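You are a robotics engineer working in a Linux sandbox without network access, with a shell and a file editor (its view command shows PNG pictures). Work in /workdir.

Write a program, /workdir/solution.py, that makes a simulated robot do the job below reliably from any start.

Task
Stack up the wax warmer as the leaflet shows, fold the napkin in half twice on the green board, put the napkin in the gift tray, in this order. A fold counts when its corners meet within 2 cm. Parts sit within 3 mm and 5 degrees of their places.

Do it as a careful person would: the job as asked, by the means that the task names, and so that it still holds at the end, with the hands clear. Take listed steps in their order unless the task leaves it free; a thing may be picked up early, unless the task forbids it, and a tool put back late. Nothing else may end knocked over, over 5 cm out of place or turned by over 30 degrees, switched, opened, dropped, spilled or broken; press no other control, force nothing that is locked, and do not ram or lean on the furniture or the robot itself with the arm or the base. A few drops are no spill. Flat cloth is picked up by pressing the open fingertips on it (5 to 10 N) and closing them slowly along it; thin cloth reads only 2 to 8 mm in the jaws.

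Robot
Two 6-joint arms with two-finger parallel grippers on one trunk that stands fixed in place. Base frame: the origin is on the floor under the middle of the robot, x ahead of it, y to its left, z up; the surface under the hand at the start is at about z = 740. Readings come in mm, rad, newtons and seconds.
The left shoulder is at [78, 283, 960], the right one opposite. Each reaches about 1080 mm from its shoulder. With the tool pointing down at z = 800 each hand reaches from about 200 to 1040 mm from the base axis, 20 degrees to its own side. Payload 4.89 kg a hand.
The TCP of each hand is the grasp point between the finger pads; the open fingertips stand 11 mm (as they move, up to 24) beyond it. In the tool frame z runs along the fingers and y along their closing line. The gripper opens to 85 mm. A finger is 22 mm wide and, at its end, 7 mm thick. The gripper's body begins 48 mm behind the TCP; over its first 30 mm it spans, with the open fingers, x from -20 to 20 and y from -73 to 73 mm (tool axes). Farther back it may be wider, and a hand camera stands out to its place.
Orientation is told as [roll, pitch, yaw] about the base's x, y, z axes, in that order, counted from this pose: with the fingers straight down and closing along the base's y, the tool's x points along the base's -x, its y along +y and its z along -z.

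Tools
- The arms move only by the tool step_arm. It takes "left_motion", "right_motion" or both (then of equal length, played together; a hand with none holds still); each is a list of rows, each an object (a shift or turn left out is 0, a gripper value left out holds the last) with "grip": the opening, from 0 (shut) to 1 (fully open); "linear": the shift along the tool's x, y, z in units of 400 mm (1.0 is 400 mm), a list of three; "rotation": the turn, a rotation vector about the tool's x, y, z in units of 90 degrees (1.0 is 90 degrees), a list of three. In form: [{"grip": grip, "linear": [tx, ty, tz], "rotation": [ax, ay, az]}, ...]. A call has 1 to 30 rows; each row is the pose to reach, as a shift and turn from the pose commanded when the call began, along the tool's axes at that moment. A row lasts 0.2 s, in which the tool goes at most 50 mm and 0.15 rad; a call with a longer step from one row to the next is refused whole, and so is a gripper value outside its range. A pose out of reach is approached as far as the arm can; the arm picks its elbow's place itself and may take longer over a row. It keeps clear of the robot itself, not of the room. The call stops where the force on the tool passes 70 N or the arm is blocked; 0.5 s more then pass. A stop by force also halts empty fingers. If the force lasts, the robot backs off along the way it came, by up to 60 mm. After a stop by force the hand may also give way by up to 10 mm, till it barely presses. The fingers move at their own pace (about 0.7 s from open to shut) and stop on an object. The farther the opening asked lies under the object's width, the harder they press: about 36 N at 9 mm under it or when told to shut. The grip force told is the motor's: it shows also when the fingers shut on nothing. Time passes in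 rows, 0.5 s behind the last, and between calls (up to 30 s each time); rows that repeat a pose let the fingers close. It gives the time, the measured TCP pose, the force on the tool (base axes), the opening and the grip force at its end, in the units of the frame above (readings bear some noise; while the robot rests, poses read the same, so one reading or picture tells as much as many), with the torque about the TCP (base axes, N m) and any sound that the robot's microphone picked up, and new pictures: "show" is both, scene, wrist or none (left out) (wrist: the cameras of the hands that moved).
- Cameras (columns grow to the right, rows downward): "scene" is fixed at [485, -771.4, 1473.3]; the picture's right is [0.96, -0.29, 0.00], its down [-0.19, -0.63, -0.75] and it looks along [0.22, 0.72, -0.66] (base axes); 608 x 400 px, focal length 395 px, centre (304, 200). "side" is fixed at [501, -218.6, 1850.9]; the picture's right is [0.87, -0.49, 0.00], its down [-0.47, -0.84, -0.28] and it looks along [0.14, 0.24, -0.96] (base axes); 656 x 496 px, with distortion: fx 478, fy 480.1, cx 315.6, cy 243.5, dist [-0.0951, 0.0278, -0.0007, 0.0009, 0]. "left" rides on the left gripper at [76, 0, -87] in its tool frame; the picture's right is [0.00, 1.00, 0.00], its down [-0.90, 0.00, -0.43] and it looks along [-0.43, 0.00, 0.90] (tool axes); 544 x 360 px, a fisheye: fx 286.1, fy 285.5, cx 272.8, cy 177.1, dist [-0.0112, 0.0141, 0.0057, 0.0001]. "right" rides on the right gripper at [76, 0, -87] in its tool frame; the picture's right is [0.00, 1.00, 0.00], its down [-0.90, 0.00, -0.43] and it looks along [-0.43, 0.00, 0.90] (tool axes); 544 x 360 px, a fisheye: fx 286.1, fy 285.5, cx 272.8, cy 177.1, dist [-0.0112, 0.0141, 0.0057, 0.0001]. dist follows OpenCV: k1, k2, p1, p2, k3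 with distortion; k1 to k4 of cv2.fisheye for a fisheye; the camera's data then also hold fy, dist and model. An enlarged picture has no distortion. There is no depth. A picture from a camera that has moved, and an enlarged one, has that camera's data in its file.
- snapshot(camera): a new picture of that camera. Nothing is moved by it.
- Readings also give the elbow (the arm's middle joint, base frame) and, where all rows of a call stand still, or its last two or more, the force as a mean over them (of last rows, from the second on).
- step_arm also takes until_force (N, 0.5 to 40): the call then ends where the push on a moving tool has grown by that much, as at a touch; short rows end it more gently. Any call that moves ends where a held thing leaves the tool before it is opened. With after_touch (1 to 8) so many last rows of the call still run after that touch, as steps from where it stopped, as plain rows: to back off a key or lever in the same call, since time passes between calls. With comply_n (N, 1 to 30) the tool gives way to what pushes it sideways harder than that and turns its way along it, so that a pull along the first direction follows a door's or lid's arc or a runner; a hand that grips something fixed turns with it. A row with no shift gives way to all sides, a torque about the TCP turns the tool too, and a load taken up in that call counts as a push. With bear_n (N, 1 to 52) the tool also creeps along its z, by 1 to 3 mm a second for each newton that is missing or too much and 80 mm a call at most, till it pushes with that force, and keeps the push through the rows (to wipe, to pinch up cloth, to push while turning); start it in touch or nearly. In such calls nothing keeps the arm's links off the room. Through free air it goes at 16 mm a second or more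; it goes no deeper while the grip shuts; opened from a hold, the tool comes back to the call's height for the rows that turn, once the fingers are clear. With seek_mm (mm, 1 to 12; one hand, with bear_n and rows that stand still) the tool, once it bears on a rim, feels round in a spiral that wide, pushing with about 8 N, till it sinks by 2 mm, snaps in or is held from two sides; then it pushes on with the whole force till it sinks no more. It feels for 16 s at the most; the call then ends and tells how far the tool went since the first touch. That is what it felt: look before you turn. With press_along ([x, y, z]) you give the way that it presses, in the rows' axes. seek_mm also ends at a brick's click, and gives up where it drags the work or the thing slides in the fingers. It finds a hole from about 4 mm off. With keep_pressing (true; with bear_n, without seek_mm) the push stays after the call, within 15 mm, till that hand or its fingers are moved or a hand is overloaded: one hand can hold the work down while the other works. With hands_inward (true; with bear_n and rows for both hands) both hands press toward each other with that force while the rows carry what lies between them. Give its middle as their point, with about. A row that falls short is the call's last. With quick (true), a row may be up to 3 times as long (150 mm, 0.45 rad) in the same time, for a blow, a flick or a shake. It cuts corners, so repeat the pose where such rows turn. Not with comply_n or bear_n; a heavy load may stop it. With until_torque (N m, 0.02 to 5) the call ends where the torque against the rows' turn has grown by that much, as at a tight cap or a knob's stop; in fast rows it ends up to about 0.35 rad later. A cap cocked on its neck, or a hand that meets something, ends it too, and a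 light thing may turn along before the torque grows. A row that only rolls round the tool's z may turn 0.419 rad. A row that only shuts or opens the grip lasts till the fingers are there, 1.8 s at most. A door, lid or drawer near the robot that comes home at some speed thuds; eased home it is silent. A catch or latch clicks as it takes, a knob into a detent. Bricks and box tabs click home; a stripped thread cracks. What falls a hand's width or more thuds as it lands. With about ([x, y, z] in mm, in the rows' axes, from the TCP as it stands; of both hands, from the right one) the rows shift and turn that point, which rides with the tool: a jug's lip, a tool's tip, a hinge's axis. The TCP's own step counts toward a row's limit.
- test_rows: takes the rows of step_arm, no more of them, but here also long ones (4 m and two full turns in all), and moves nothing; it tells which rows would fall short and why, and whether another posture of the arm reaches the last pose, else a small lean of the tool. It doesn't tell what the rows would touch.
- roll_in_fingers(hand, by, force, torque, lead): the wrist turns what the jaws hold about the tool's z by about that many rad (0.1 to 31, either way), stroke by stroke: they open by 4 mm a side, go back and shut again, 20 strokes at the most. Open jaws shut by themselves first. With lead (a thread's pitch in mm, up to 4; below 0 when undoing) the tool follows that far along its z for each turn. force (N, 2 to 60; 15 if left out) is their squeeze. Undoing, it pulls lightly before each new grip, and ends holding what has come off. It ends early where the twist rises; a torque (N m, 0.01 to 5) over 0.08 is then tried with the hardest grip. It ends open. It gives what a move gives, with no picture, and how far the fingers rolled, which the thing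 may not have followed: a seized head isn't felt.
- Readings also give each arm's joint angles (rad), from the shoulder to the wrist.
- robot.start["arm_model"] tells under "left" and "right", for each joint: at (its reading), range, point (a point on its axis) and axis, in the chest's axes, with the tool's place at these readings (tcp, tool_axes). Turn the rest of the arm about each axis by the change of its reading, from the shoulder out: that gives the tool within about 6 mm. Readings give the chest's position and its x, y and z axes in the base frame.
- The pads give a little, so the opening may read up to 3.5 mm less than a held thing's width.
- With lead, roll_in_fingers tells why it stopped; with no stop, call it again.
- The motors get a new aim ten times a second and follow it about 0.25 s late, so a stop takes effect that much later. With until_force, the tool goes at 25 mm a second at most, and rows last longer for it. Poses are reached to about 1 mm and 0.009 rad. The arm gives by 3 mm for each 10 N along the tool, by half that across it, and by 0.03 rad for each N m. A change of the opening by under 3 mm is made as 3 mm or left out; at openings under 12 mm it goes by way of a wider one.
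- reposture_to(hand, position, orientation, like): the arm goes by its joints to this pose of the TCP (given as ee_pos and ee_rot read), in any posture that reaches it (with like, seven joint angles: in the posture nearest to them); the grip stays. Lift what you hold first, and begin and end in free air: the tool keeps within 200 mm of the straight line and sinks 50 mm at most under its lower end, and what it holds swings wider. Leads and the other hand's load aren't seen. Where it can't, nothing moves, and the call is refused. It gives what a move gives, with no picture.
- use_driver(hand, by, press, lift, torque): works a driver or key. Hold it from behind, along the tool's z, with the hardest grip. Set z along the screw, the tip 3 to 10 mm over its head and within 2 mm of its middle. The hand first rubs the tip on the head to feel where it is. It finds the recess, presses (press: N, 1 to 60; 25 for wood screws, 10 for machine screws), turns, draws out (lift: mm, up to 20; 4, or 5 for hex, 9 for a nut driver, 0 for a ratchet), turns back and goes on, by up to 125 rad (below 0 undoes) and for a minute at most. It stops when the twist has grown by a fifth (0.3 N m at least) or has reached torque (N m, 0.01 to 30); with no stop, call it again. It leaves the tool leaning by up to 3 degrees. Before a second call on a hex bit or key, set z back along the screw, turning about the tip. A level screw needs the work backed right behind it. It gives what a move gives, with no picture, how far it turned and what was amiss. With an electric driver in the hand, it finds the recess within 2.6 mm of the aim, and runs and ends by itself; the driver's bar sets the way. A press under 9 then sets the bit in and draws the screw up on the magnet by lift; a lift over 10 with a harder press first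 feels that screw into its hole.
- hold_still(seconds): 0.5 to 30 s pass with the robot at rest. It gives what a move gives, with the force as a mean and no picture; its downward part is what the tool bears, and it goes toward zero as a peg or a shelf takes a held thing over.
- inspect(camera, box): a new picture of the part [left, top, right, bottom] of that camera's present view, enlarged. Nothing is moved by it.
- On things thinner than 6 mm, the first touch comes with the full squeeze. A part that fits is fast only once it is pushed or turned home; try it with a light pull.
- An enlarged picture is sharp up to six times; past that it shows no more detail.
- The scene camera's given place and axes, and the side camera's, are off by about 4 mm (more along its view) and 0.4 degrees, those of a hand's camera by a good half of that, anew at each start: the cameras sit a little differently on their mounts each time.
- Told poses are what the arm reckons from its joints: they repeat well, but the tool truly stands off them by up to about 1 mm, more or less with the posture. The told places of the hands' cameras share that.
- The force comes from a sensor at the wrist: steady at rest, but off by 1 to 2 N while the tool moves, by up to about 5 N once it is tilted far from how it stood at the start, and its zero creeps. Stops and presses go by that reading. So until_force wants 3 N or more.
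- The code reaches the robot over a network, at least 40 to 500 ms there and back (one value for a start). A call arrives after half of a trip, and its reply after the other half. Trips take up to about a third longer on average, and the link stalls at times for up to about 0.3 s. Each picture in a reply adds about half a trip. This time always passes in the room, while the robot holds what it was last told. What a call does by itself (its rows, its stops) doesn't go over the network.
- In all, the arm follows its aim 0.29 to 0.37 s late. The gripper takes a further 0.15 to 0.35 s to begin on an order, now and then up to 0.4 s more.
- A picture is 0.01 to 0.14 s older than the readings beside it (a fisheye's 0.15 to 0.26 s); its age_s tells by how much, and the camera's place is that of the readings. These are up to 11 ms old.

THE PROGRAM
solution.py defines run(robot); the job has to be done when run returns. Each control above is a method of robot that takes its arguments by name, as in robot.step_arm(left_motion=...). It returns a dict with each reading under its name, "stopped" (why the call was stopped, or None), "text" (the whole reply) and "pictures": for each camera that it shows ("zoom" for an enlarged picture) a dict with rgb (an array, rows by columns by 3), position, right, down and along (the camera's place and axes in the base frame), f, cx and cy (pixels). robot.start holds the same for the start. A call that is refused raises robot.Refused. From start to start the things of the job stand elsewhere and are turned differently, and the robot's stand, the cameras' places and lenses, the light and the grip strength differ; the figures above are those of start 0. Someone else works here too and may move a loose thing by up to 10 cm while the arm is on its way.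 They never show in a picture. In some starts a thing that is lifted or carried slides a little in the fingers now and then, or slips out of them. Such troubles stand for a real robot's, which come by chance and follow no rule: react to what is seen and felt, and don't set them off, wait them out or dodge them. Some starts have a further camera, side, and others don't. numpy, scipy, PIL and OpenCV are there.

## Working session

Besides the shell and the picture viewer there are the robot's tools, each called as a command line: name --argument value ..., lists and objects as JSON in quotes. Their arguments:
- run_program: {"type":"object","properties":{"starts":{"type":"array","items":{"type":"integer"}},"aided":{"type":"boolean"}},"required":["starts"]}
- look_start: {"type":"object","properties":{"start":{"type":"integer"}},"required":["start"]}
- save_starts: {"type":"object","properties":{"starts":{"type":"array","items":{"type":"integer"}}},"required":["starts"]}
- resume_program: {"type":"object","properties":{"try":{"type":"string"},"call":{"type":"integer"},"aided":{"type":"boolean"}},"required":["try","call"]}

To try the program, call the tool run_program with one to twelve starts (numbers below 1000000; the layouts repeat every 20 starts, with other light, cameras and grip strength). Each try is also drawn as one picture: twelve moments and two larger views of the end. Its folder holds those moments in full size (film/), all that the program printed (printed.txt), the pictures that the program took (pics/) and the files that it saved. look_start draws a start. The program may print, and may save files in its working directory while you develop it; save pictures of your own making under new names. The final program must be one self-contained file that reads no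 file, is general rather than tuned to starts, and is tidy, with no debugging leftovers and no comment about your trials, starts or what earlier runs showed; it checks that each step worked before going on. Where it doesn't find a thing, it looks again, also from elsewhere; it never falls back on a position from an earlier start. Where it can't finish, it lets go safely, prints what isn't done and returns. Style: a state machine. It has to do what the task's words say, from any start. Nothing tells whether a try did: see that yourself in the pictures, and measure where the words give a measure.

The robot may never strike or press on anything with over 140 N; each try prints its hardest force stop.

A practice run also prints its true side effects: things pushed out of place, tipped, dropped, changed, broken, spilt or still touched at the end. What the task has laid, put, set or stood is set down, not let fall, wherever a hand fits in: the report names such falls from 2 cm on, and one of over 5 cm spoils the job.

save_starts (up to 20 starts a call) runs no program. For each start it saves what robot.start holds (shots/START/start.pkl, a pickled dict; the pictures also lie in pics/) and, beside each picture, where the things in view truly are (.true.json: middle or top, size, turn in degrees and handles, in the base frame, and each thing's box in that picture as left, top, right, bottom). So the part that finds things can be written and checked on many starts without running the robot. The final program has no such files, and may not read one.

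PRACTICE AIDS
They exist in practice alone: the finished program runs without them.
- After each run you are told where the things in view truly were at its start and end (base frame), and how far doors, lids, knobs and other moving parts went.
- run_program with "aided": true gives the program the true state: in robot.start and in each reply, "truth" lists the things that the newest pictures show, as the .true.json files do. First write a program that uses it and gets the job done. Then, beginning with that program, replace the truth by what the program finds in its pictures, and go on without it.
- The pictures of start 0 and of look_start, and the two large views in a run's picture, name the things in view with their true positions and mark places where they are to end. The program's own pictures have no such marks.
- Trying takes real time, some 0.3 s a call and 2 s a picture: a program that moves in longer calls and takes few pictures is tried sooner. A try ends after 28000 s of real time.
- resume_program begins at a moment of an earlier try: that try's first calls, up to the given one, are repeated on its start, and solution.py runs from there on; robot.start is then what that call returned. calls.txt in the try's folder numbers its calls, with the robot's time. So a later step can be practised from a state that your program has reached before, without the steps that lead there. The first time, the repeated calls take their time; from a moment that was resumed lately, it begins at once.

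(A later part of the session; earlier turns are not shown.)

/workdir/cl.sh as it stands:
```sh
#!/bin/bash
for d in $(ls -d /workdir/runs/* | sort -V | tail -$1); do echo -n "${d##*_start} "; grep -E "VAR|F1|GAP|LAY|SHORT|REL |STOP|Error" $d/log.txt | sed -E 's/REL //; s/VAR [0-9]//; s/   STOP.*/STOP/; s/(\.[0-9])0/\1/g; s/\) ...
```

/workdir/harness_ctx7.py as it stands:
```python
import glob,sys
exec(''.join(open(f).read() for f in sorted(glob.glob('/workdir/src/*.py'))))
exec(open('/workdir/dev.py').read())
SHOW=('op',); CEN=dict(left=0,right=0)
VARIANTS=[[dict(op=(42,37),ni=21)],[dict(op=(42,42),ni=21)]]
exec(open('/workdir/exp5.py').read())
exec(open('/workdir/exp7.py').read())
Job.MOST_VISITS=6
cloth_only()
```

run_program --starts '[1122,1123,1124,1125,1126,1127]' --aided true

```text
start 1122: the program ran to its end; ended at 306 s after 172 calls; force stops 0; side effects: none; picture: runs/069_start1122/film.png
truly, at the start (base frame, mm): warmer foot middle [743.0, 181.0, 750.0], turned 16.0 degrees; tealight cup middle [598.0, 156.0, 749.0], turned 165.0 degrees; tealight middle [848.0, 404.0, 756.0], turned -18.0 degrees; warmer sleeve middle [710.0, 287.0, 775.0], turned -91.0 degrees; copper collar middle [896.0, 222.0, 749.0], turned 101.0 degrees; melting dish middle [928.0, 312.0, 750.0], turned 38.0 degrees; wax tart middle [628.0, 260.0, 748.0], turned 148.0 degrees; pierced dome middle [624.0, 411.0, 760.0], turned 13.0 degrees; napkin middle [749.0, -82.0, 744.0], its own corners [[588.0, 46.0, 745.0], [619.0, -233.0, 745.0], [902.0, -206.0, 745.0], [870.0, 74.0, 745.0]], 100% lying open; green board top [760.0, -70.0, 744.0], turned -90.0 degrees; gift tray top [684.0, -377.0, 745.0], turned -92.0 degrees; gift tray middle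 [684.0, -377.0, 751.0], turned -92.0 degrees
truly, at the end (base frame, mm): warmer foot middle [743.0, 181.0, 750.0], turned 16.0 degrees; tealight cup middle [598.0, 156.0, 749.0], turned 165.0 degrees; tealight middle [848.0, 404.0, 756.0], turned -18.0 degrees; warmer sleeve middle [710.0, 287.0, 775.0], turned -91.0 degrees; copper collar middle [896.0, 222.0, 749.0], turned 101.0 degrees; melting dish middle [928.0, 312.0, 750.0], turned 38.0 degrees; wax tart middle [628.0, 260.0, 748.0], turned 148.0 degrees; pierced dome middle [624.0, 411.0, 760.0], turned 13.0 degrees; napkin middle [683.0, -371.0, 749.0], its own corners [[618.0, -306.0, 749.0], [618.0, -291.0, 746.0], [628.0, -288.0, 746.0], [629.0, -303.0, 748.0]], 28% lying open; green board top [760.0, -70.0, 744.0], turned -90.0 degrees; gift tray top [684.0, -377.0, 745.0], turned -92.0 degrees; gift tray middle [684.0, -377.0, 751.0], turned -92.0 degrees
Done: stack the wax warmer
Done: fold the napkin twice
Done: put the napkin in the gift tray

start 1123: the program ran to its end; ended at 313 s after 171 calls; force stops 0; side effects: none; picture: runs/069_start1123/film.png
truly, at the start (base frame, mm): warmer foot middle [571.0, 376.0, 750.0], turned 90.0 degrees; tealight cup middle [702.0, 510.0, 749.0], turned -157.0 degrees; tealight middle [561.0, 591.0, 756.0], turned 104.0 degrees; warmer sleeve middle [860.0, 506.0, 775.0], turned -115.0 degrees; copper collar middle [678.0, 359.0, 749.0], turned -174.0 degrees; melting dish middle [797.0, 358.0, 750.0], turned -168.0 degrees; wax tart middle [631.0, 508.0, 748.0], turned -3.0 degrees; pierced dome middle [765.0, 609.0, 760.0], turned 167.0 degrees; napkin middle [693.0, 104.0, 744.0], its own corners [[541.0, 243.0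, 745.0], [553.0, -38.0, 745.0], [837.0, -30.0, 745.0], [824.0, 251.0, 745.0]], 100% lying open; green board top [710.0, 80.0, 744.0], turned -90.0 degrees; gift tray top [722.0, -231.0, 745.0], turned -90.0 degrees; gift tray middle [722.0, -231.0, 751.0], turned -90.0 degrees; wax tablet middle [705.0, 820.0, 789.0], turned -82.0 degrees; folded class t-shirt middle [752.0, 827.0, 771.0], turned -89.0 degrees; folded class t-shirt middle [744.0, 819.0, 750.0], turned -91.0 degrees
truly, at the end (base frame, mm): warmer foot middle [572.0, 376.0, 750.0], turned 90.0 degrees; tealight cup middle [702.0, 510.0, 749.0], turned -157.0 degrees; tealight middle [561.0, 591.0, 756.0], turned 104.0 degrees; warmer sleeve middle [860.0, 506.0, 775.0], turned -115.0 degrees; copper collar middle [678.0, 359.0, 749.0], turned -174.0 degrees; melting dish middle [797.0, 358.0, 750.0], turned -168.0 degrees; wax tart middle [631.0, 508.0, 748.0], turned -3.0 degrees; pierced dome middle [765.0, 609.0, 760.0], turned 167.0 degrees; napkin middle [721.0, -227.0, 748.0], its own corners [[644.0, -160.0, 747.0], [644.0, -170.0, 746.0], [665.0, -155.0, 746.0], [659.0, -154.0, 747.0]], 28% lying open; green board top [710.0, 80.0, 744.0], turned -90.0 degrees; gift tray top [722.0, -231.0, 745.0], turned -90.0 degrees; gift tray middle [722.0, -231.0, 751.0], turned -90.0 degrees
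Done: stack the wax warmer
Done: fold the napkin twice
Done: put the napkin in the gift tray

start 1124: the program ran to its end; ended at 317 s after 171 calls; force stops 0; side effects: none; picture: runs/069_start1124/film.png
truly, at the start (base frame, mm): warmer foot middle [710.0, 198.0, 750.0], turned -101.0 degrees; tealight cup middle [586.0, 279.0, 749.0], turned 157.0 degrees; tealight middle [853.0, 237.0, 756.0], turned 144.0 degrees; warmer sleeve middle [808.0, 434.0, 775.0], turned -10.0 degrees; copper collar middle [771.0, 308.0, 749.0], turned -12.0 degrees; melting dish middle [863.0, 341.0, 750.0], turned 36.0 degrees; wax tart middle [526.0, 217.0, 748.0], turned 88.0 degrees; pierced dome middle [598.0, 404.0, 760.0], turned 116.0 degrees; napkin middle [735.0, -79.0, 744.0], its own corners [[593.0, 70.0, 745.0], [585.0, -211.0, 745.0], [869.0, -223.0, 745.0], [876.0, 58.0, 745.0]], 100% lying open; green board top [710.0, -70.0, 744.0], turned -90.0 degrees; gift tray top [743.0, -371.0, 745.0], turned -91.0 degrees; warmer leaflet middle [1050.0, 100.0, 873.0], turned -85.0 degrees; gift tray middle [743.0, -371.0, 751.0], turned -91.0 degrees; wax tablet middle [705.0, 670.0, 789.0], turned -82.0 degrees; folded class t-shirt middle [752.0, 677.0, 771.0], turned -89.0 degrees; folded class t-shirt middle [744.0, 669.0, 750.0], turned -91.0 degrees
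truly, at the end (base frame, mm): warmer foot middle [710.0, 198.0, 750.0], turned -101.0 degrees; tealight cup middle [586.0, 279.0, 749.0], turned 157.0 degrees; tealight middle [853.0, 237.0, 756.0], turned 144.0 degrees; warmer sleeve middle [808.0, 434.0, 775.0], turned -10.0 degrees; copper collar middle [771.0, 308.0, 749.0], turned -12.0 degrees; melting dish middle [863.0, 341.0, 750.0], turned 36.0 degrees; wax tart middle [526.0, 217.0, 748.0], turned 88.0 degrees; pierced dome middle [598.0, 404.0, 760.0], turned 116.0 degrees; napkin middle [751.0, -367.0, 748.0], its own corners [[687.0, -291.0, 749.0], [673.0, -309.0, 746.0], [682.0, -304.0, 746.0], [705.0, -285.0, 747.0]], 29% lying open; green board top [710.0, -70.0, 744.0], turned -90.0 degrees; gift tray top [743.0, -371.0, 745.0], turned -91.0 degrees; gift tray middle [743.0, -371.0, 751.0], turned -91.0 degrees; wax tablet middle [705.0, 670.0, 789.0], turned -82.0 degrees; folded class t-shirt middle [752.0, 677.0, 771.0], turned -89.0 degrees; folded class t-shirt middle [744.0, 669.0, 750.0], turned -91.0 degrees
Done: stack the wax warmer
Done: fold the napkin twice
Done: put the napkin in the gift tray

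start 1125: the program ran to its end; ended at 295 s after 171 calls; force stops 0; side effects: none; picture: runs/069_start1125/film.png
truly, at the start (base frame, mm): warmer foot middle [593.0, 191.0, 750.0], turned -23.0 degrees; tealight cup middle [488.0, 136.0, 749.0], turned 76.0 degrees; tealight middle [547.0, 314.0, 756.0], turned 45.0 degrees; warmer sleeve middle [652.0, 431.0, 775.0], turned 28.0 degrees; copper collar middle [773.0, 224.0, 749.0], turned -44.0 degrees; melting dish middle [819.0, 115.0, 750.0], turned -3.0 degrees; wax tart middle [730.0, 115.0, 748.0], turned -89.0 degrees; pierced dome middle [810.0, 401.0, 760.0], turned -162.0 degrees; napkin middle [630.0, -131.0, 744.0], its own corners [[488.0, 18.0, 745.0], [481.0, -263.0, 745.0], [764.0, -275.0, 745.0], [771.0, 6.0, 745.0]], 100% lying open; green board top [660.0, -120.0, 744.0], turned -90.0 degrees; gift tray top [609.0, -428.0, 745.0], turned -96.0 degrees; gift tray middle [609.0, -428.0, 751.0], turned -96.0 degrees
truly, at the end (base frame, mm): warmer foot middle [593.0, 191.0, 750.0], turned -23.0 degrees; tealight cup middle [488.0, 136.0, 749.0], turned 76.0 degrees; tealight middle [547.0, 314.0, 756.0], turned 45.0 degrees; warmer sleeve middle [652.0, 431.0, 775.0], turned 28.0 degrees; copper collar middle [773.0, 224.0, 749.0], turned -44.0 degrees; melting dish middle [819.0, 115.0, 750.0], turned -3.0 degrees; wax tart middle [730.0, 115.0, 748.0], turned -89.0 degrees; pierced dome middle [810.0, 401.0, 760.0], turned -162.0 degrees; napkin middle [604.0, -421.0, 749.0], its own corners [[535.0, -348.0, 747.0], [532.0, -359.0, 746.0], [552.0, -346.0, 746.0], [548.0, -345.0, 747.0]], 27% lying open; green board top [660.0, -120.0, 744.0], turned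 -90.0 degrees; gift tray top [609.0, -428.0, 745.0], turned -96.0 degrees; gift tray middle [609.0, -428.0, 751.0], turned -96.0 degrees; wax tablet middle [655.0, 620.0, 789.0], turned -82.0 degrees; folded class t-shirt middle [702.0, 627.0, 771.0], turned -89.0 degrees; folded class t-shirt middle [694.0, 619.0, 750.0], turned -91.0 degrees
Done: stack the wax warmer
Done: fold the napkin twice
Done: put the napkin in the gift tray

start 1126: the program ran to its end; ended at 324 s after 170 calls; force stops 0; side effects: none; picture: runs/069_start1126/film.png
truly, at the start (base frame, mm): warmer foot middle [709.0, 308.0, 750.0], turned -37.0 degrees; tealight cup middle [599.0, 502.0, 749.0], turned -176.0 degrees; tealight middle [584.0, 269.0, 756.0], turned 93.0 degrees; warmer sleeve middle [700.0, 556.0, 775.0], turned -8.0 degrees; copper collar middle [850.0, 349.0, 749.0], turned -26.0 degrees; melting dish middle [605.0, 421.0, 750.0], turned -99.0 degrees; wax tart middle [778.0, 411.0, 748.0], turned 89.0 degrees; pierced dome middle [831.0, 536.0, 760.0], turned 85.0 degrees; napkin middle [736.0, 24.0, 744.0], its own corners [[586.0, 165.0, 745.0], [594.0, -116.0, 745.0], [878.0, -112.0, 745.0], [869.0, 169.0, 745.0]], 100% lying open; green board top [710.0, 30.0, 744.0], turned -90.0 degrees; gift tray top [684.0, -283.0, 745.0], turned -83.0 degrees; gift tray middle [684.0, -283.0, 751.0], turned -83.0 degrees
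truly, at the end (base frame, mm): warmer foot middle [709.0, 308.0, 750.0], turned -37.0 degrees; tealight cup middle [599.0, 502.0, 749.0], turned -176.0 degrees; tealight middle [584.0, 269.0, 756.0], turned 93.0 degrees; warmer sleeve middle [700.0, 556.0, 775.0], turned -8.0 degrees; copper collar middle [850.0, 349.0, 749.0], turned -26.0 degrees; melting dish middle [605.0, 421.0, 750.0], turned -99.0 degrees; wax tart middle [778.0, 411.0, 748.0], turned 89.0 degrees; pierced dome middle [831.0, 536.0, 760.0], turned 85.0 degrees; napkin middle [686.0, -278.0, 748.0], its own corners [[604.0, -218.0, 746.0], [608.0, -226.0, 746.0], [626.0, -210.0, 746.0], [619.0, -211.0, 747.0]], 28% lying open; green board top [710.0, 30.0, 744.0], turned -90.0 degrees; gift tray top [684.0, -283.0, 745.0], turned -83.0 degrees; gift tray middle [684.0, -283.0, 751.0], turned -83.0 degrees
Done: stack the wax warmer
Done: fold the napkin twice
Done: put the napkin in the gift tray

start 1127: the program ran to its end; ended at 335 s after 171 calls; force stops 0; side effects: none; picture: runs/069_start1127/film.png
truly, at the start (base frame, mm): warmer foot middle [636.0, 286.0, 750.0], turned -152.0 degrees; tealight cup middle [746.0, 153.0, 749.0], turned -97.0 degrees; tealight middle [785.0, 236.0, 756.0], turned 50.0 degrees; warmer sleeve middle [760.0, 330.0, 775.0], turned -53.0 degrees; copper collar middle [746.0, 481.0, 749.0], turned 53.0 degrees; melting dish middle [876.0, 267.0, 750.0], turned 101.0 degrees; wax tart middle [632.0, 447.0, 748.0], turned -145.0 degrees; pierced dome middle [875.0, 364.0, 760.0], turned 10.0 degrees; napkin middle [780.0, -79.0, 744.0], its own corners [[626.0, 58.0, 745.0], [642.0, -222.0, 745.0], [925.0, -212.0, 745.0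], [909.0, 69.0, 745.0]], 100% lying open; green board top [760.0, -70.0, 744.0], turned -90.0 degrees; gift tray top [787.0, -393.0, 745.0], turned -84.0 degrees; gift tray middle [787.0, -393.0, 751.0], turned -84.0 degrees; wax tablet middle [755.0, 670.0, 789.0], turned -82.0 degrees; folded class t-shirt middle [802.0, 677.0, 771.0], turned -89.0 degrees; folded class t-shirt middle [794.0, 669.0, 750.0], turned -91.0 degrees
truly, at the end (base frame, mm): warmer foot middle [636.0, 286.0, 750.0], turned -152.0 degrees; tealight cup middle [746.0, 153.0, 749.0], turned -97.0 degrees; tealight middle [785.0, 236.0, 756.0], turned 50.0 degrees; warmer sleeve middle [760.0, 330.0, 775.0], turned -53.0 degrees; copper collar middle [746.0, 481.0, 749.0], turned 53.0 degrees; melting dish middle [876.0, 267.0, 750.0], turned 101.0 degrees; wax tart middle [632.0, 447.0, 748.0], turned -145.0 degrees; pierced dome middle [875.0, 364.0, 760.0], turned 10.0 degrees; napkin middle [792.0, -397.0, 750.0], its own corners [[714.0, -341.0, 746.0], [726.0, -330.0, 746.0], [737.0, -318.0, 746.0], [725.0, -332.0, 747.0]], 28% lying open; green board top [760.0, -70.0, 744.0], turned -90.0 degrees; gift tray top [787.0, -393.0, 745.0], turned -84.0 degrees; gift tray middle [787.0, -393.0, 751.0], turned -84.0 degrees
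Done: stack the wax warmer
Done: fold the napkin twice
Done: put the napkin in the gift tray
```

```bash
cd /workdir; ./cl.sh 6 500
```

```text
1122 g1.9 1.9|   SHORT left (741.5,39.4,911.1)(742.5,38.6,934.5)|F1 (-6,3)(0,3)|goff (1.7,1.2,0.3)(0.7,0.5,0.2)|g1.6 5.3|LAY q (-5,-2)(15,0)(2,-9)=20 1.6 4.3|LAY free (-8,0)(15,0)(2,-9)=23|(-8,0)(15,0)(2,-9)=23|(-6,1)(-3,3)(-16,-2)=16|g2.5|x (-8,0)(-3,4)(-15,-1)=15|che (-11,-3)(-1,15)(-11,12)=21|
1123 g2.0 2.0|F1 (-7,2)(0,3)|goff (2.4,-1.5,0.3)(1.0,-0.8,0.2)|g3.5 4.8|LAY q (-14,-7)(7,-1)(-9,-18)=23 3.5 2.4|LAY free (-14,-6)(7,-1)(-9,-18)=23|(-14,-6)(7,-1)(-9,-18)=23|(-10,-1)(4,0)(-17,-17)=27|g1.5|x (-11,0)(5,-1)(-17,-18)=28|che (-15,-6)(6,-1)(-15,-16)=26|
1124 g2.1 2.1|F1 (-5,2)(-2,3)|goff (0.4,-2.5,0.3)(0.3,1.2,0.3)|g4.7 4.7|LAY q (-25,-18)(-21,-31)(-31,-40)=51 2.3 2.9|LAY free (-25,-18)(-21,-30)(-31,-40)=51|(-25,-18)(-21,-30)(-31,-40)=51|(-16,-8)(-25,-26)(-35,-34)=49|g2.3|x (-17,-7)(-26,-24)(-37,-32)=49|che (-18,-6)(-23,-19)(-32,-24)=40|
1125 g1.9 1.9|F1 (-6,3)(-4,3)|goff (1.4,2.2,0.3)(-0.1,-0.8,0.3)|g4.5 6.1|LAY q (-14,-5)(6,0)(-9,-14)=21 2.6 2.9|LAY free (-14,-5)(6,-1)(-9,-14)=20|(-14,-5)(6,-1)(-9,-14)=20|(-9,0)(3,0)(-18,-16)=26|g1.6|x (-9,1)(4,0)(-17,-16)=26|che (-13,-3)(4,-1)(-16,-14)=24|
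1126 g2.0 2.0|F1 (-9,2)(0,3)|goff (-0.6,-2.5,0.3)(-1.0,1.0,0.2)|g4.0 5.0|LAY q (-14,-5)(10,1)(-5,-14)=25 3.6 2.3|LAY free (-14,-4)(10,1)(-5,-14)=25|(-14,-4)(10,1)(-5,-14)=25|(-10,-1)(6,1)(-15,-15)=26|g1.7|x (-11,0)(7,0)(-15,-16)=27|che (-15,-7)(7,1)(-11,-15)=24|
1127 g2.0 2.0|   SHORT left (740.3,39.1,915.8)(741.0,38.3,934.5)|F1 (-7,2)(0,2)|goff (-0.3,-0.5,0.3)(-1.6,1.2,0.3)|g2.0 3.2|LAY q (-8,-3)(14,-2)(3,-11)=22 2.0 2.8|LAY free (-9,-3)(14,-2)(3,-11)=23|(-9,-3)(14,-2)(3,-11)=23|(-6,-3)(4,0)(-8,-7)=14|g2.4|x (-9,-5)(5,1)(-8,-6)=15|che (-11,-9)(12,14)(1,2)=33|
```

```bash
cd /workdir; wc -l exp*.py cloth.py harness_ctx7.py sim.py; grep -n "^def \|^    def " exp[1-6].py cloth.py harness_ctx7.py | cut -c1-150; ls runs | wc -l; ls runs | cut -d_ -f1 | uniq -c | tr '\n' ' '
```

```text
   66 exp1.py
   10 exp10.py
   84 exp2.py
   81 exp3.py
    8 exp4.py
   30 exp5.py
   16 exp6.py
   35 exp7.py
   99 exp8.py
   29 exp9.py
  128 cloth.py
    9 harness_ctx7.py
   90 sim.py
  685 total
exp1.py:4:def peek(s,tag):
exp1.py:7:def laying2(starts,run):
exp1.py:11:def second_fold(self):
exp1.py:36:def dab(s,hand,point,slide,yaw,top=35,low=3):
exp1.py:41:def sweep(s,hand,start,inward,run,yaw):
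exp1.py:48:def even_corner(s):
exp1.py:58:def to_tray2(s):
exp1.py:60:    def see():
exp2.py:1:def peek(s,tag):
exp2.py:3:def shove(s,d):
exp2.py:8:def epinch(s,inner=22,opening=42,roll=0,share=1.,F=7,xo=0,along=False,bear=False):
exp2.py:24:def trial(s):
exp2.py:37:def sideviews(s,tag):
exp2.py:46:def dab(s,hand,point,slide,yaw,top=35,low=3):
exp2.py:51:def vroll(s,inset=11,low=2,run=22,y0=22):
exp2.py:56:def scoop(s,th=50,opening=30,depth=22,xo=0,comp=0):
exp2.py:59:    def pose(d,h): return {'right':(tips_at(e+n.left*(d+opening/2*math.cos(math.radians(th)))+UP*h,axes,opening),axes,opening)}
exp2.py:69:def trial2(s):
exp3.py:4:def peek(s,tag):
exp3.py:6:def first_fold(self):
exp3.py:21:def second_fold(self):
exp3.py:44:def even_corner(s):
exp3.py:55:def to_tray(s):
exp3.py:61:    def pose(d,h): return {'right':(tips_at(e+n.left*(d+opening/2*math.cos(math.radians(th)))+UP*h,axes,opening),axes,opening)}
exp4.py:1:def dabs(s):
exp5.py:2:def second_fold(self):
exp5.py:29:def smooth_on_board(s): return None
exp6.py:1:def pinch(self, spots, opening):
exp6.py:6:    def shot():
cloth.py:2:def thing(g,name):
cloth.py:6:def ends(g,H): return {h:g.pose(h) for h in H}
cloth.py:7:def press(g,hands,F):
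cloth.py:16:def pinch(g,G,Rs,op=40,F=7,z=ZB,shift=None,end=0,**kw):
cloth.py:26:def tension(g,a,b,most=10):
cloth.py:35:def layway(S,Rs,dv,Hh,L,A,zb=ZB,zend=7,n=24):
cloth.py:43:def worst(W): return max(stretch(h,*w[:2]) for h in W for w in W[h])
cloth.py:44:def lay(g,W):
cloth.py:48:def release(g,hands,op=34):
cloth.py:54:def look(g,h,tag):
cloth.py:57:def rel(g,tag,ex,order):
cloth.py:62:def scan(g,h,p,ex,yaw):
cloth.py:76:def fold1(g,B,P):
cloth.py:92:def fold2(g,B,P,order):
cloth.py:114:def carry(g,B,P,order,q,ex,ey,yaw):
192
      1 002       1 003       1 004       1 005       3 006       4 007       4 008       3 009       3 010       1 011       1 012       1 013       4 014       2 015       6 016       4 017       6 018       1 019       1 020       4 021       8 022       8 023       8 024       8 025       4 026      10 027       1 028       1 029       1 030       1 031       8 032       1 033       1 034       1 035       1 036       1 037       1 038       8 039       7 040       1 041       8 042       8 043       1 044       1 045       8 046       2 047       1 048       1 049       1 050       1 051       1 052       1 053       1 054       6 055       1 056       1 057       1 058       1 059       1 060       1 061       1 062       1 063       1 064       1 065       1 066       1 067       1 068       6 069 
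```

View /workdir/runs/069_start1123/film.png

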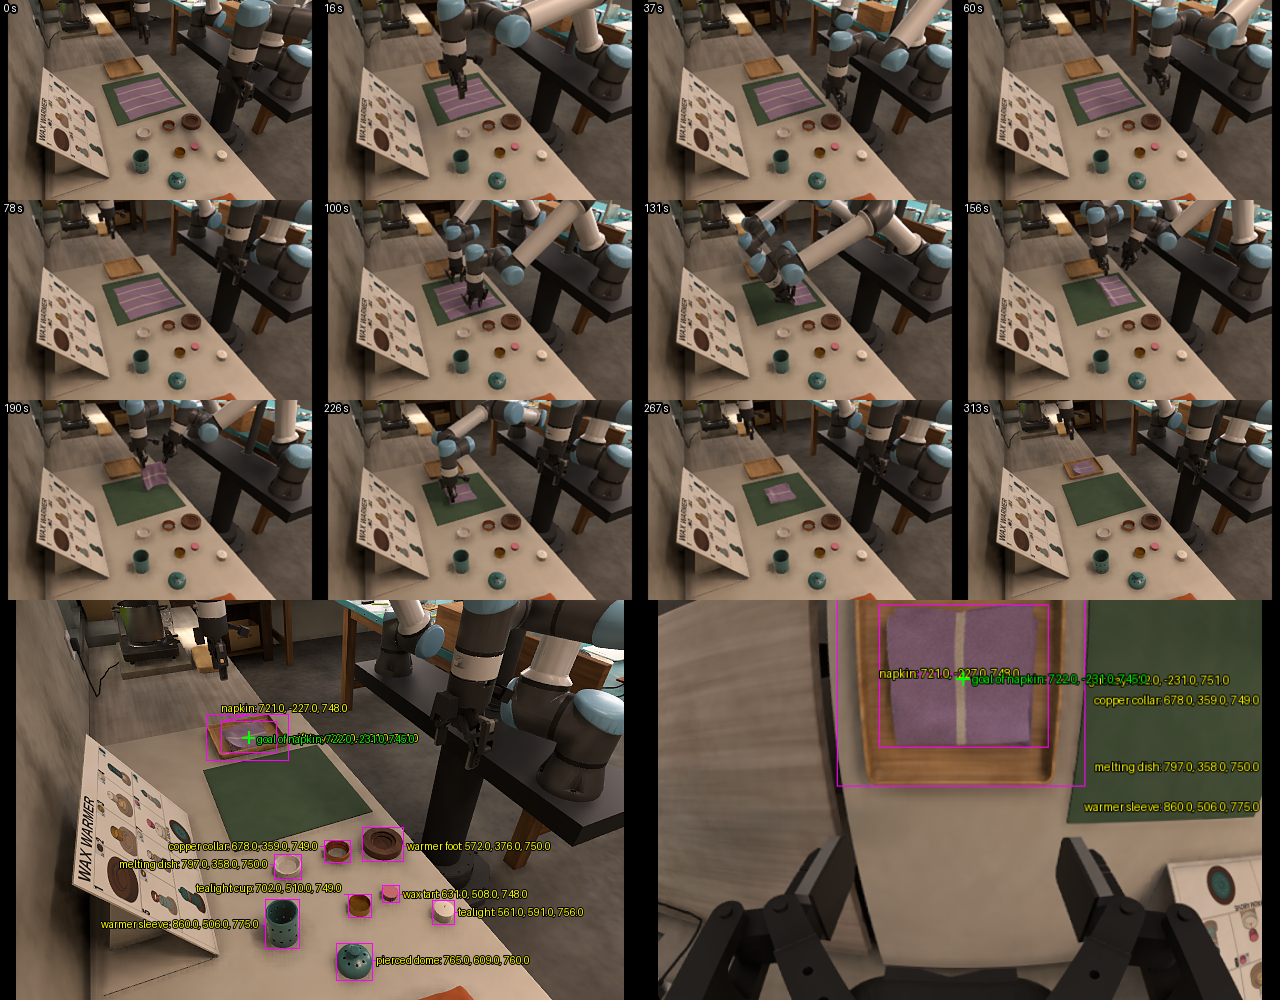

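```bash
cd /workdir; sed -n 76,128p cloth.py; cat exp2.py | sed -n 1,84p | cut -c1-260; head -30 sim.py | cut -c1-200
```

```text
def fold1(g,B,P):
    C=corners(g); fi=sorted(np.argsort(C[:,0])[2:],key=lambda i:-C[i,1]); ni=sorted(np.argsort(C[:,0])[:2],key=lambda i:-C[i,1])
    far=C[fi]; near=C[ni]; order=[fi[0],ni[0],fi[1],ni[1]]
    l,r=(far[0]+near[0])/2,(far[1]+near[1])/2; ey=unit((l-r)*[1,1,0]); ex=np.cross(ey,up); yaw=math.degrees(math.atan2(ex[1],ex[0]))
    G={'left':l-ey*20+ex*P['b1'],'right':r+ey*10+ex*P['b1']}; Hh=145
    Rs={h:ori(yaw+90) for h in G}; w=np.linalg.norm(G['left']-G['right'])/2
    g.both({h:tcp(G[h]+up*130,Rs[h]) for h in G})
    G=pinch(g,G,Rs); log('GAP1',[g.rd[h+'_finger_gap'] for h in G])
    g.both({h:tcp(G[h]+up*Hh,Rs[h]) for h in G},step=12); lognap(g,'hang')
    ex=np.array([1.,0,0]); S={h:np.array([np.clip(480,B[0]-180,B[0]-100),B[1]-15+w*SG[h],ZB]) for h in G}; Rs={h:ori(90) for h in G}
    for a in range(P['a1'],-1,-5):
        W=layway(S,Rs,ex,Hh-3,150,{h:a for h in G})
        if worst(W)<803: break
    log('TILT',a); lay(g,W); release(g,G)
    g.both({'right':(B+[-150,-330,280],ori(0),1),'left':(B+[-150,330,280],ori(0),1)},show='scene')
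    return order
def fold2(g,B,P,order):
    fh,nh='right','left'
    g.move(nh,B+[-120,0,220],ori(0,10)); look(g,nh,'strip')
    C=corners(g)[order]; log('F1',np.round(C[1]-C[0])[:2],np.round(C[3]-C[2])[:2])
    l=(C[0]+C[1])/2; r=(C[2]+C[3])/2; ey=unit((l-r)*[1,1,0]); ex=np.cross(ey,up); yaw=math.degrees(math.atan2(ex[1],ex[0]))
    m=(l+r)/2+ex*68; m[2]=746; e0,e1,s0,s1=scan(g,nh,m,ex,yaw); g.move(nh,m+[-60,250,170],ori(0)); s0+=P['dy']; s1+=P['dy']; t=P['t']
    G={nh:m+ex*(e0+P['fi']+11*math.cos(math.radians(t)))+ey*s0*P['st'],fh:m+ex*(e1-P['ni'])+ey*s1*P['st']}; Rs={fh:ori(yaw,P['ft']),nh:ori(yaw,-t)}
    g.both({h:tcp(G[h]+up*160+ey*(SG[h]*200 if h==nh else 0),Rs[h]) for h in G})
    g.guard(g.both({h:tcp(G[h]+up*110,Rs[h])[:2]+(P['op']/85,) for h in G}))
    G=pinch(g,G,Rs,op=P['op'],F=P['F'],z=ZB+2,end=P['end'],show='wrist'); log('GAP2',fh,[g.rd[h+'_finger_gap'] for h in G]); Hh=147
    g.both({h:tcp(G[h]+up*40,Rs[h]) for h in G},step=6); log('GAP2',fh,[g.rd[h+'_finger_gap'] for h in G])
    g.both({h:tcp(G[h]+up*Hh,Rs[h]) for h in G},step=12); rel(g,'hang',ex,order); lognap(g,'hang')
    w=np.linalg.norm(G[fh]-G[nh])/2; Rs={fh:ori(0,P['ft']),nh:ori(0,-t)}; ex=np.array([1.,0,0]); ey=np.array([0,1.,0])
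    for x in np.linspace(np.clip(P['tray'][0],B[0]-85,B[0]+85),B[0]-85,12):
        S={fh:np.array([x+w,B[1]-145+P['L'],ZB]),nh:np.array([x-w,B[1]-145+P['L'],ZB])}
        W=layway(S,Rs,-ey,Hh-3,P['L'],{fh:P['af'],nh:P['an']},zend=10)
        if worst(W)<803: break
    log('TILT x short',round(P['tray'][0]-x)); lay(g,W); release(g,G)
    q=(S['left']+S['right'])/2-ey*P['L']
    g.both({fh:(g.pose(fh)[0]+[0,-150,100],ori(0),None),nh:(g.pose(nh)[0]+[0,0,100],ori(0),None)})
    g.both({'right':(B+[-100,-480,280],ori(0),1)}); g.move('left',q+[0,70,170],ori(0,-10),grip=1); look(g,'left','quarter'); rel(g,'F2',ex,order)
    return q,ex,ey,0
def carry(g,B,P,order,q,ex,ey,yaw):
    m=q+ey*60; m[2]=750; d=-ey; v=View(g.last['pictures']['left'],g.pose('left'),85)
    s=np.arange(0,100,.25); uv=v.project(m+s[:,None,None]*d+np.array([-10,0,10.])[:,None]*ex).astype(np.float32)
    L=np.log(cv2.remap(v.rgb,uv,None,cv2.INTER_LINEAR)+8.).mean(1); b=L[:,2]+L[:,0]-2*L[:,1]
    e=s[np.nonzero(b>np.median(b[:150])*.3+.7*b[-40:].mean())[0][-1]]; log('qscan',e)
    g.move('left',B+[-200,330,280],ori(0)); op=P['cop']
    h='right'; G={h:m+d*(e-P['ci']+op/2)}; Rs={h:ori(0)}
    g.move(h,G[h]+up*130,Rs[h]); G=pinch(g,G,Rs,op=op,shift=-d*op/2); log('GAP3',g.rd['right_finger_gap']); rel(g,'pinch3',ex,order)
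    T=np.array(P['tray']); p0=G[h]; p3=np.array([T[0],T[1]-58,ZB]); n=int(np.linalg.norm(p3-p0)/9); W=[]; a=P['a3']
    for t in np.linspace(0,1,n+1)[1:]:
        p=p0+(p3-p0)*[min(1,t*2),t,0]; s=t*n*9
        W.append(tcp(p+up*np.interp(s,[0,40,n*9-60,n*9],[0,P['dz'],P['dz'],14]),about([1,0,0],a*min(1,t*4))@ori(0)))
    for i in range(0,n,10): g.path({h:W[i:i+10]}); rel(g,'drag',ex,order)
    release(g,G)
    g.move(h,T+[0,0,200],ori(0),grip=1); look(g,h,'end'); rel(g,'F3',ex,order); log('INTRAY',np.round(corners(g).mean(0)-T))
def peek(s,tag):
    s.rig.call('snapshot',camera='scene'); t=G['truth']['napkin']; rel(tag); 
def shove(s,d):
    rig,n=s.rig,s.shape; axes=down(n.yaw); p=at(n.centre,s.board[2]+2)
    rig.travel({'right':(tips_at(p+UP*100,axes),axes,70)},s.safe_level)
    rig.go({'right':(tips_at(p+UP*8,axes,70),axes,70)},dwell=2); s.press(['right'],8)
    rig.go({'right':(rig.tcp('right')+d-UP*2,down(0),None)},step=8,dwell=2); rig.shift(['right'],UP*60,step=12)
def epinch(s,inner=22,opening=42,roll=0,share=1.,F=7,xo=0,along=False,bear=False):
    rig,n,level=s.rig,s.shape,s.board[2]+2
    axes=turn(n.ahead,roll)@down(n.yaw+90*along)
    c=n.centre+n.ahead*xo
    grip=at(c-n.left*(n.edge(c,-n.left,(-10,0,10))-inner),level)
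    spots={'right':(grip-n.left*opening/2*(not along),axes)}
    rig.travel({'right':(tips_at(spots['right'][0]+UP*110,axes),axes,None)},s.safe_level)
    for height in (45,8):
        rig.go({hand:(tips_at(point+UP*height,axes),axes,opening) for hand,(point,axes) in spots.items()},dwell=2)
    t0=np.array(rig.readings['right_wrist_torque']); f0=np.array(rig.readings['right_wrist_force'])
    s.press(spots,F); log('   TQ',np.array(rig.readings['right_wrist_torque'])*100-t0*100,np.array(rig.readings['right_wrist_force'])-f0,'tipz',rig.tcp('right')[2]-tip_length(opening)-s.table)
    gaps=[*np.arange(opening-4,11,-4),6,0,0,0]; slide=n.left*opening/2*share*(not along)
    rig.follow({hand:[(rig.tcp(hand)-rig.axes(hand)[:,2]*(tip_length(gap)-tip_length(opening))+slide*(1-gap/opening),rig.axes(hand),gap) for gap in gaps] for hand in spots},**(dict(bear_n=F) if bear else {}))
    rig.grip(spots,0,rows=6)
    log('GAP',inner,opening,roll,share,F,along,'->',rig.gap('right'),'f',rig.push('right'))
    return s.pinched(spots)
def trial(s):
    if not TR: return None
    s.rig.travel(s.parked('left'),s.safe_level); rig=s.rig
    if s.shape.centre[1]<s.board[1]+20:
        shove(s,at((s.board[0]-20-s.shape.centre[0],s.board[1]+70-s.shape.centre[1]),0)); return s.see_napkin
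    ok=epinch(s,**TR.pop(0))
    if ok:
        p=rig.tcp('right'); a=rig.axes('right'); peek(s,'pinch')
        rig.go({'right':(p+(0,-40,48),a,None)},step=9); rig.go({'right':(p+(0,-70,48),a,None)},step=9); log('   gap up',rig.gap('right'))
        rig.look('right'); peek(s,'up')
        rig.go({'right':(p+(0,-120,12),a,None)},step=9)
    s.let_cloth_go(['right']); s.napkin=s.napkin-LEFT*100*ok
    return s.see_napkin
def sideviews(s,tag):
    rig,n=s.rig,s.shape; rig.travel(s.parked('left'),s.safe_level)
    e=at(n.centre-n.left*73,s.table+8); out=[]
    for p,yaw,r in ((e-n.ahead*75,0,50),(e,90,90)):
        a=turn(UP,yaw+n.yaw)@down(0,48); d=turn(UP,yaw+n.yaw)@AHEAD
        rig.travel({'right':(p-d*55+UP*60,a,WIDE)},s.safe_level)
        if 'right' not in rig.wide: rig.look('right')
        v=rig.zoom('right',p+d*20*(yaw==0),r); cv2.imwrite('/workdir/view/sv_%s_%d.png'%(tag,yaw),v.picture['rgb'][...,::-1])
    rig.travel(s.parked('right'),s.safe_level)
def dab(s,hand,point,slide,yaw,top=35,low=3):
    rig=s.rig; axes=down(yaw)
    rig.travel({hand:(tips_at(point+UP*top,axes),axes,0)},s.table+90)
    rig.follow({hand:[(tips_at(point+slide*k+UP*(top+(low-top)*k),axes),axes,None) for k in np.r_[np.linspace(0,1,12),1,1]]})
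    rig.shift([hand],UP*45,step=8)
def vroll(s,inset=11,low=2,run=22,y0=22):
    n=s.shape; v=at(n.centre+n.ahead*n.edge(n.centre,n.ahead,(-40,-30))-n.left*n.edge(n.centre,-n.left,(30,40)),s.table+4)
    s.rig.travel(s.parked('left'),s.safe_level)
    s.rig.travel({'right':(v+UP*150,down(),0)},s.safe_level); s.rig.grip(['right'],0)
    dab(s,'right',v-n.ahead*inset+n.left*y0,-n.left*run,n.yaw,low=low); peek(s,'roll')
def scoop(s,th=50,opening=30,depth=22,xo=0,comp=0):
    rig,n=s.rig,s.shape; axes=turn(n.ahead,th)@down(n.yaw); c=n.centre+n.ahead*xo
    e=at(c-n.left*n.edge(c,-n.left,(-10,0,10)),s.board[2])
    def pose(d,h): return {'right':(tips_at(e+n.left*(d+opening/2*math.cos(math.radians(th)))+UP*h,axes,opening),axes,opening)}
    rig.travel(pose(-16,90),s.safe_level); rig.go(pose(-16,8),dwell=2)
    t=rig.shift(['right'],-UP*14,step=3,until_force=3); rig.settle(); h=rig.tcp('right')[2]-pose(0,0)['right'][0][2]; log('   touch',h,rig.push('right'))
    h+=rig.push('right')*.25+.6
    rig.go(pose(-16,h),dwell=1); rig.go(pose(depth,h),step=5,dwell=2); log('   in',rig.push('right'))
    if comp: 
        rig.follow({'right':[(rig.tcp('right')-axes[:,1]*(opening-g)/2*comp,axes,g) for g in [*np.arange(opening-4,11,-4),6,0,0,0]]})
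    else: rig.follow({'right':[(rig.tcp('right'),axes,g) for g in [*np.arange(opening-4,11,-4),6,0,0,0]]})
    rig.grip(['right'],0,rows=5); log('GAP',th,opening,depth,comp,'->',rig.gap('right'),'f',rig.push('right'))
    return s.pinched(['right'])
def trial2(s):
    if not TR: return None
    s.rig.travel(s.parked('left'),s.safe_level); rig=s.rig
    if s.shape.centre[1]<s.board[1]+20:
        shove(s,at((s.board[0]-20-s.shape.centre[0],s.board[1]+70-s.shape.centre[1]),0)); return s.see_napkin
    T=TR.pop(0)
    if T.pop('roll',0): vroll(s); TR.insert(0,T); return s.see_napkin
    ok=scoop(s,**T)
    if ok:
        p=rig.tcp('right'); a=rig.axes('right'); peek(s,'pinch'); rig.look('right')
        rig.go({'right':(p+(0,-40,38),a,None)},step=9); rig.go({'right':(p+(0,-70,38),a,None)},step=9); log('   gap up',rig.gap('right'))
        rig.look('right'); peek(s,'up')
        a=turn(AHEAD,-15)@a
        rig.go({'right':(p+(0,-105,8),a,None)},step=9)
    rig.grip(['right'],24); rig.shift(['right'],-rig.axes('right')[:,2]*40,step=8); s.napkin=s.napkin-LEFT*100*ok
    return s.see_napkin
import numpy as np, scipy.sparse as sp, copy
from scipy.spatial.transform import Rotation as Ro
N=21; H=14.15; g=9810.
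def rot(ax,d): return Ro.from_rotvec(np.array(ax,float)*np.radians(d)).as_matrix()
class Cloth:
    def __init__(s,diag=0,kb=1500.,ks=5e5,mu=.6,k2=0.,kd=0.,kf=0.):
        I=np.arange(N*N).reshape(N,N); s.I=I   # I[i,j]: i along x, j along y
        s.X=np.array([[(i-10)*H,(j-10)*H,0] for i in range(N) for j in range(N)],float); s.V=0*s.X
        T=[]
        for i in range(N-1):
            for j in range(N-1):
                a,b,c,d=I[i,j],I[i+1,j],I[i+1,j+1],I[i,j+1]
                dg=diag if diag<2 else (i+j+diag)%2
                T+=[(a,b,c),(a,c,d)] if dg==0 else [(a,b,d),(b,c,d)]
        E={}
        for t in T:
            for k in range(3): E.setdefault(tuple(sorted((t[k],t[(k+1)%3]))),[]).append(t[(k+2)%3])
        e=np.array(list(E)); s.D=sp.csr_matrix((np.tile([1.,-1],len(e)),(np.repeat(np.arange(len(e)),2),e.ravel()))); s.Dt=s.D.T.tocsr()
        s.L=np.linalg.norm(s.D@s.X,axis=1); X=s.X
        cot=lambda o,p,q:((X[p]-X[o])@(X[q]-X[o]))/np.linalg.norm(np.cross(X[p]-X[o],X[q]-X[o]))
        Q=np.zeros((N*N,N*N))
        for (a,b),o in E.items():
            if len(o)<2: continue
            c01,c02,c03,c04=cot(a,b,o[0]),cot(a,b,o[1]),cot(b,a,o[0]),cot(b,a,o[1])
            K=np.array([c03+c04,c01+c02,-(c01+c03),-(c02+c04)]); v=[a,b,*o]; Q[np.ix_(v,v)]+=np.outer(K,K)
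        def inc(e): return sp.csr_matrix((np.tile([1.,-1],len(e)),(np.repeat(np.arange(len(e)),2),np.ravel(e))),shape=(len(e),N*N))
        e2=[(I[i,j],I[i+2,j]) for i in range(N-2) for j in range(N)]+[(I[j,i],I[j,i+2]) for i in range(N-2) for j in range(N)]
        s.F=np.array([(a,b,*o) for (a,b),o in E.items() if len(o)==2]); s.kd=kd
        if kf: e2=s.F[:,2:]
        s.D2=inc(e2); s.D2t=s.D2.T.tocsr(); s.L2=np.linalg.norm(s.D2@X,axis=1); s.k2=k2+kf
```

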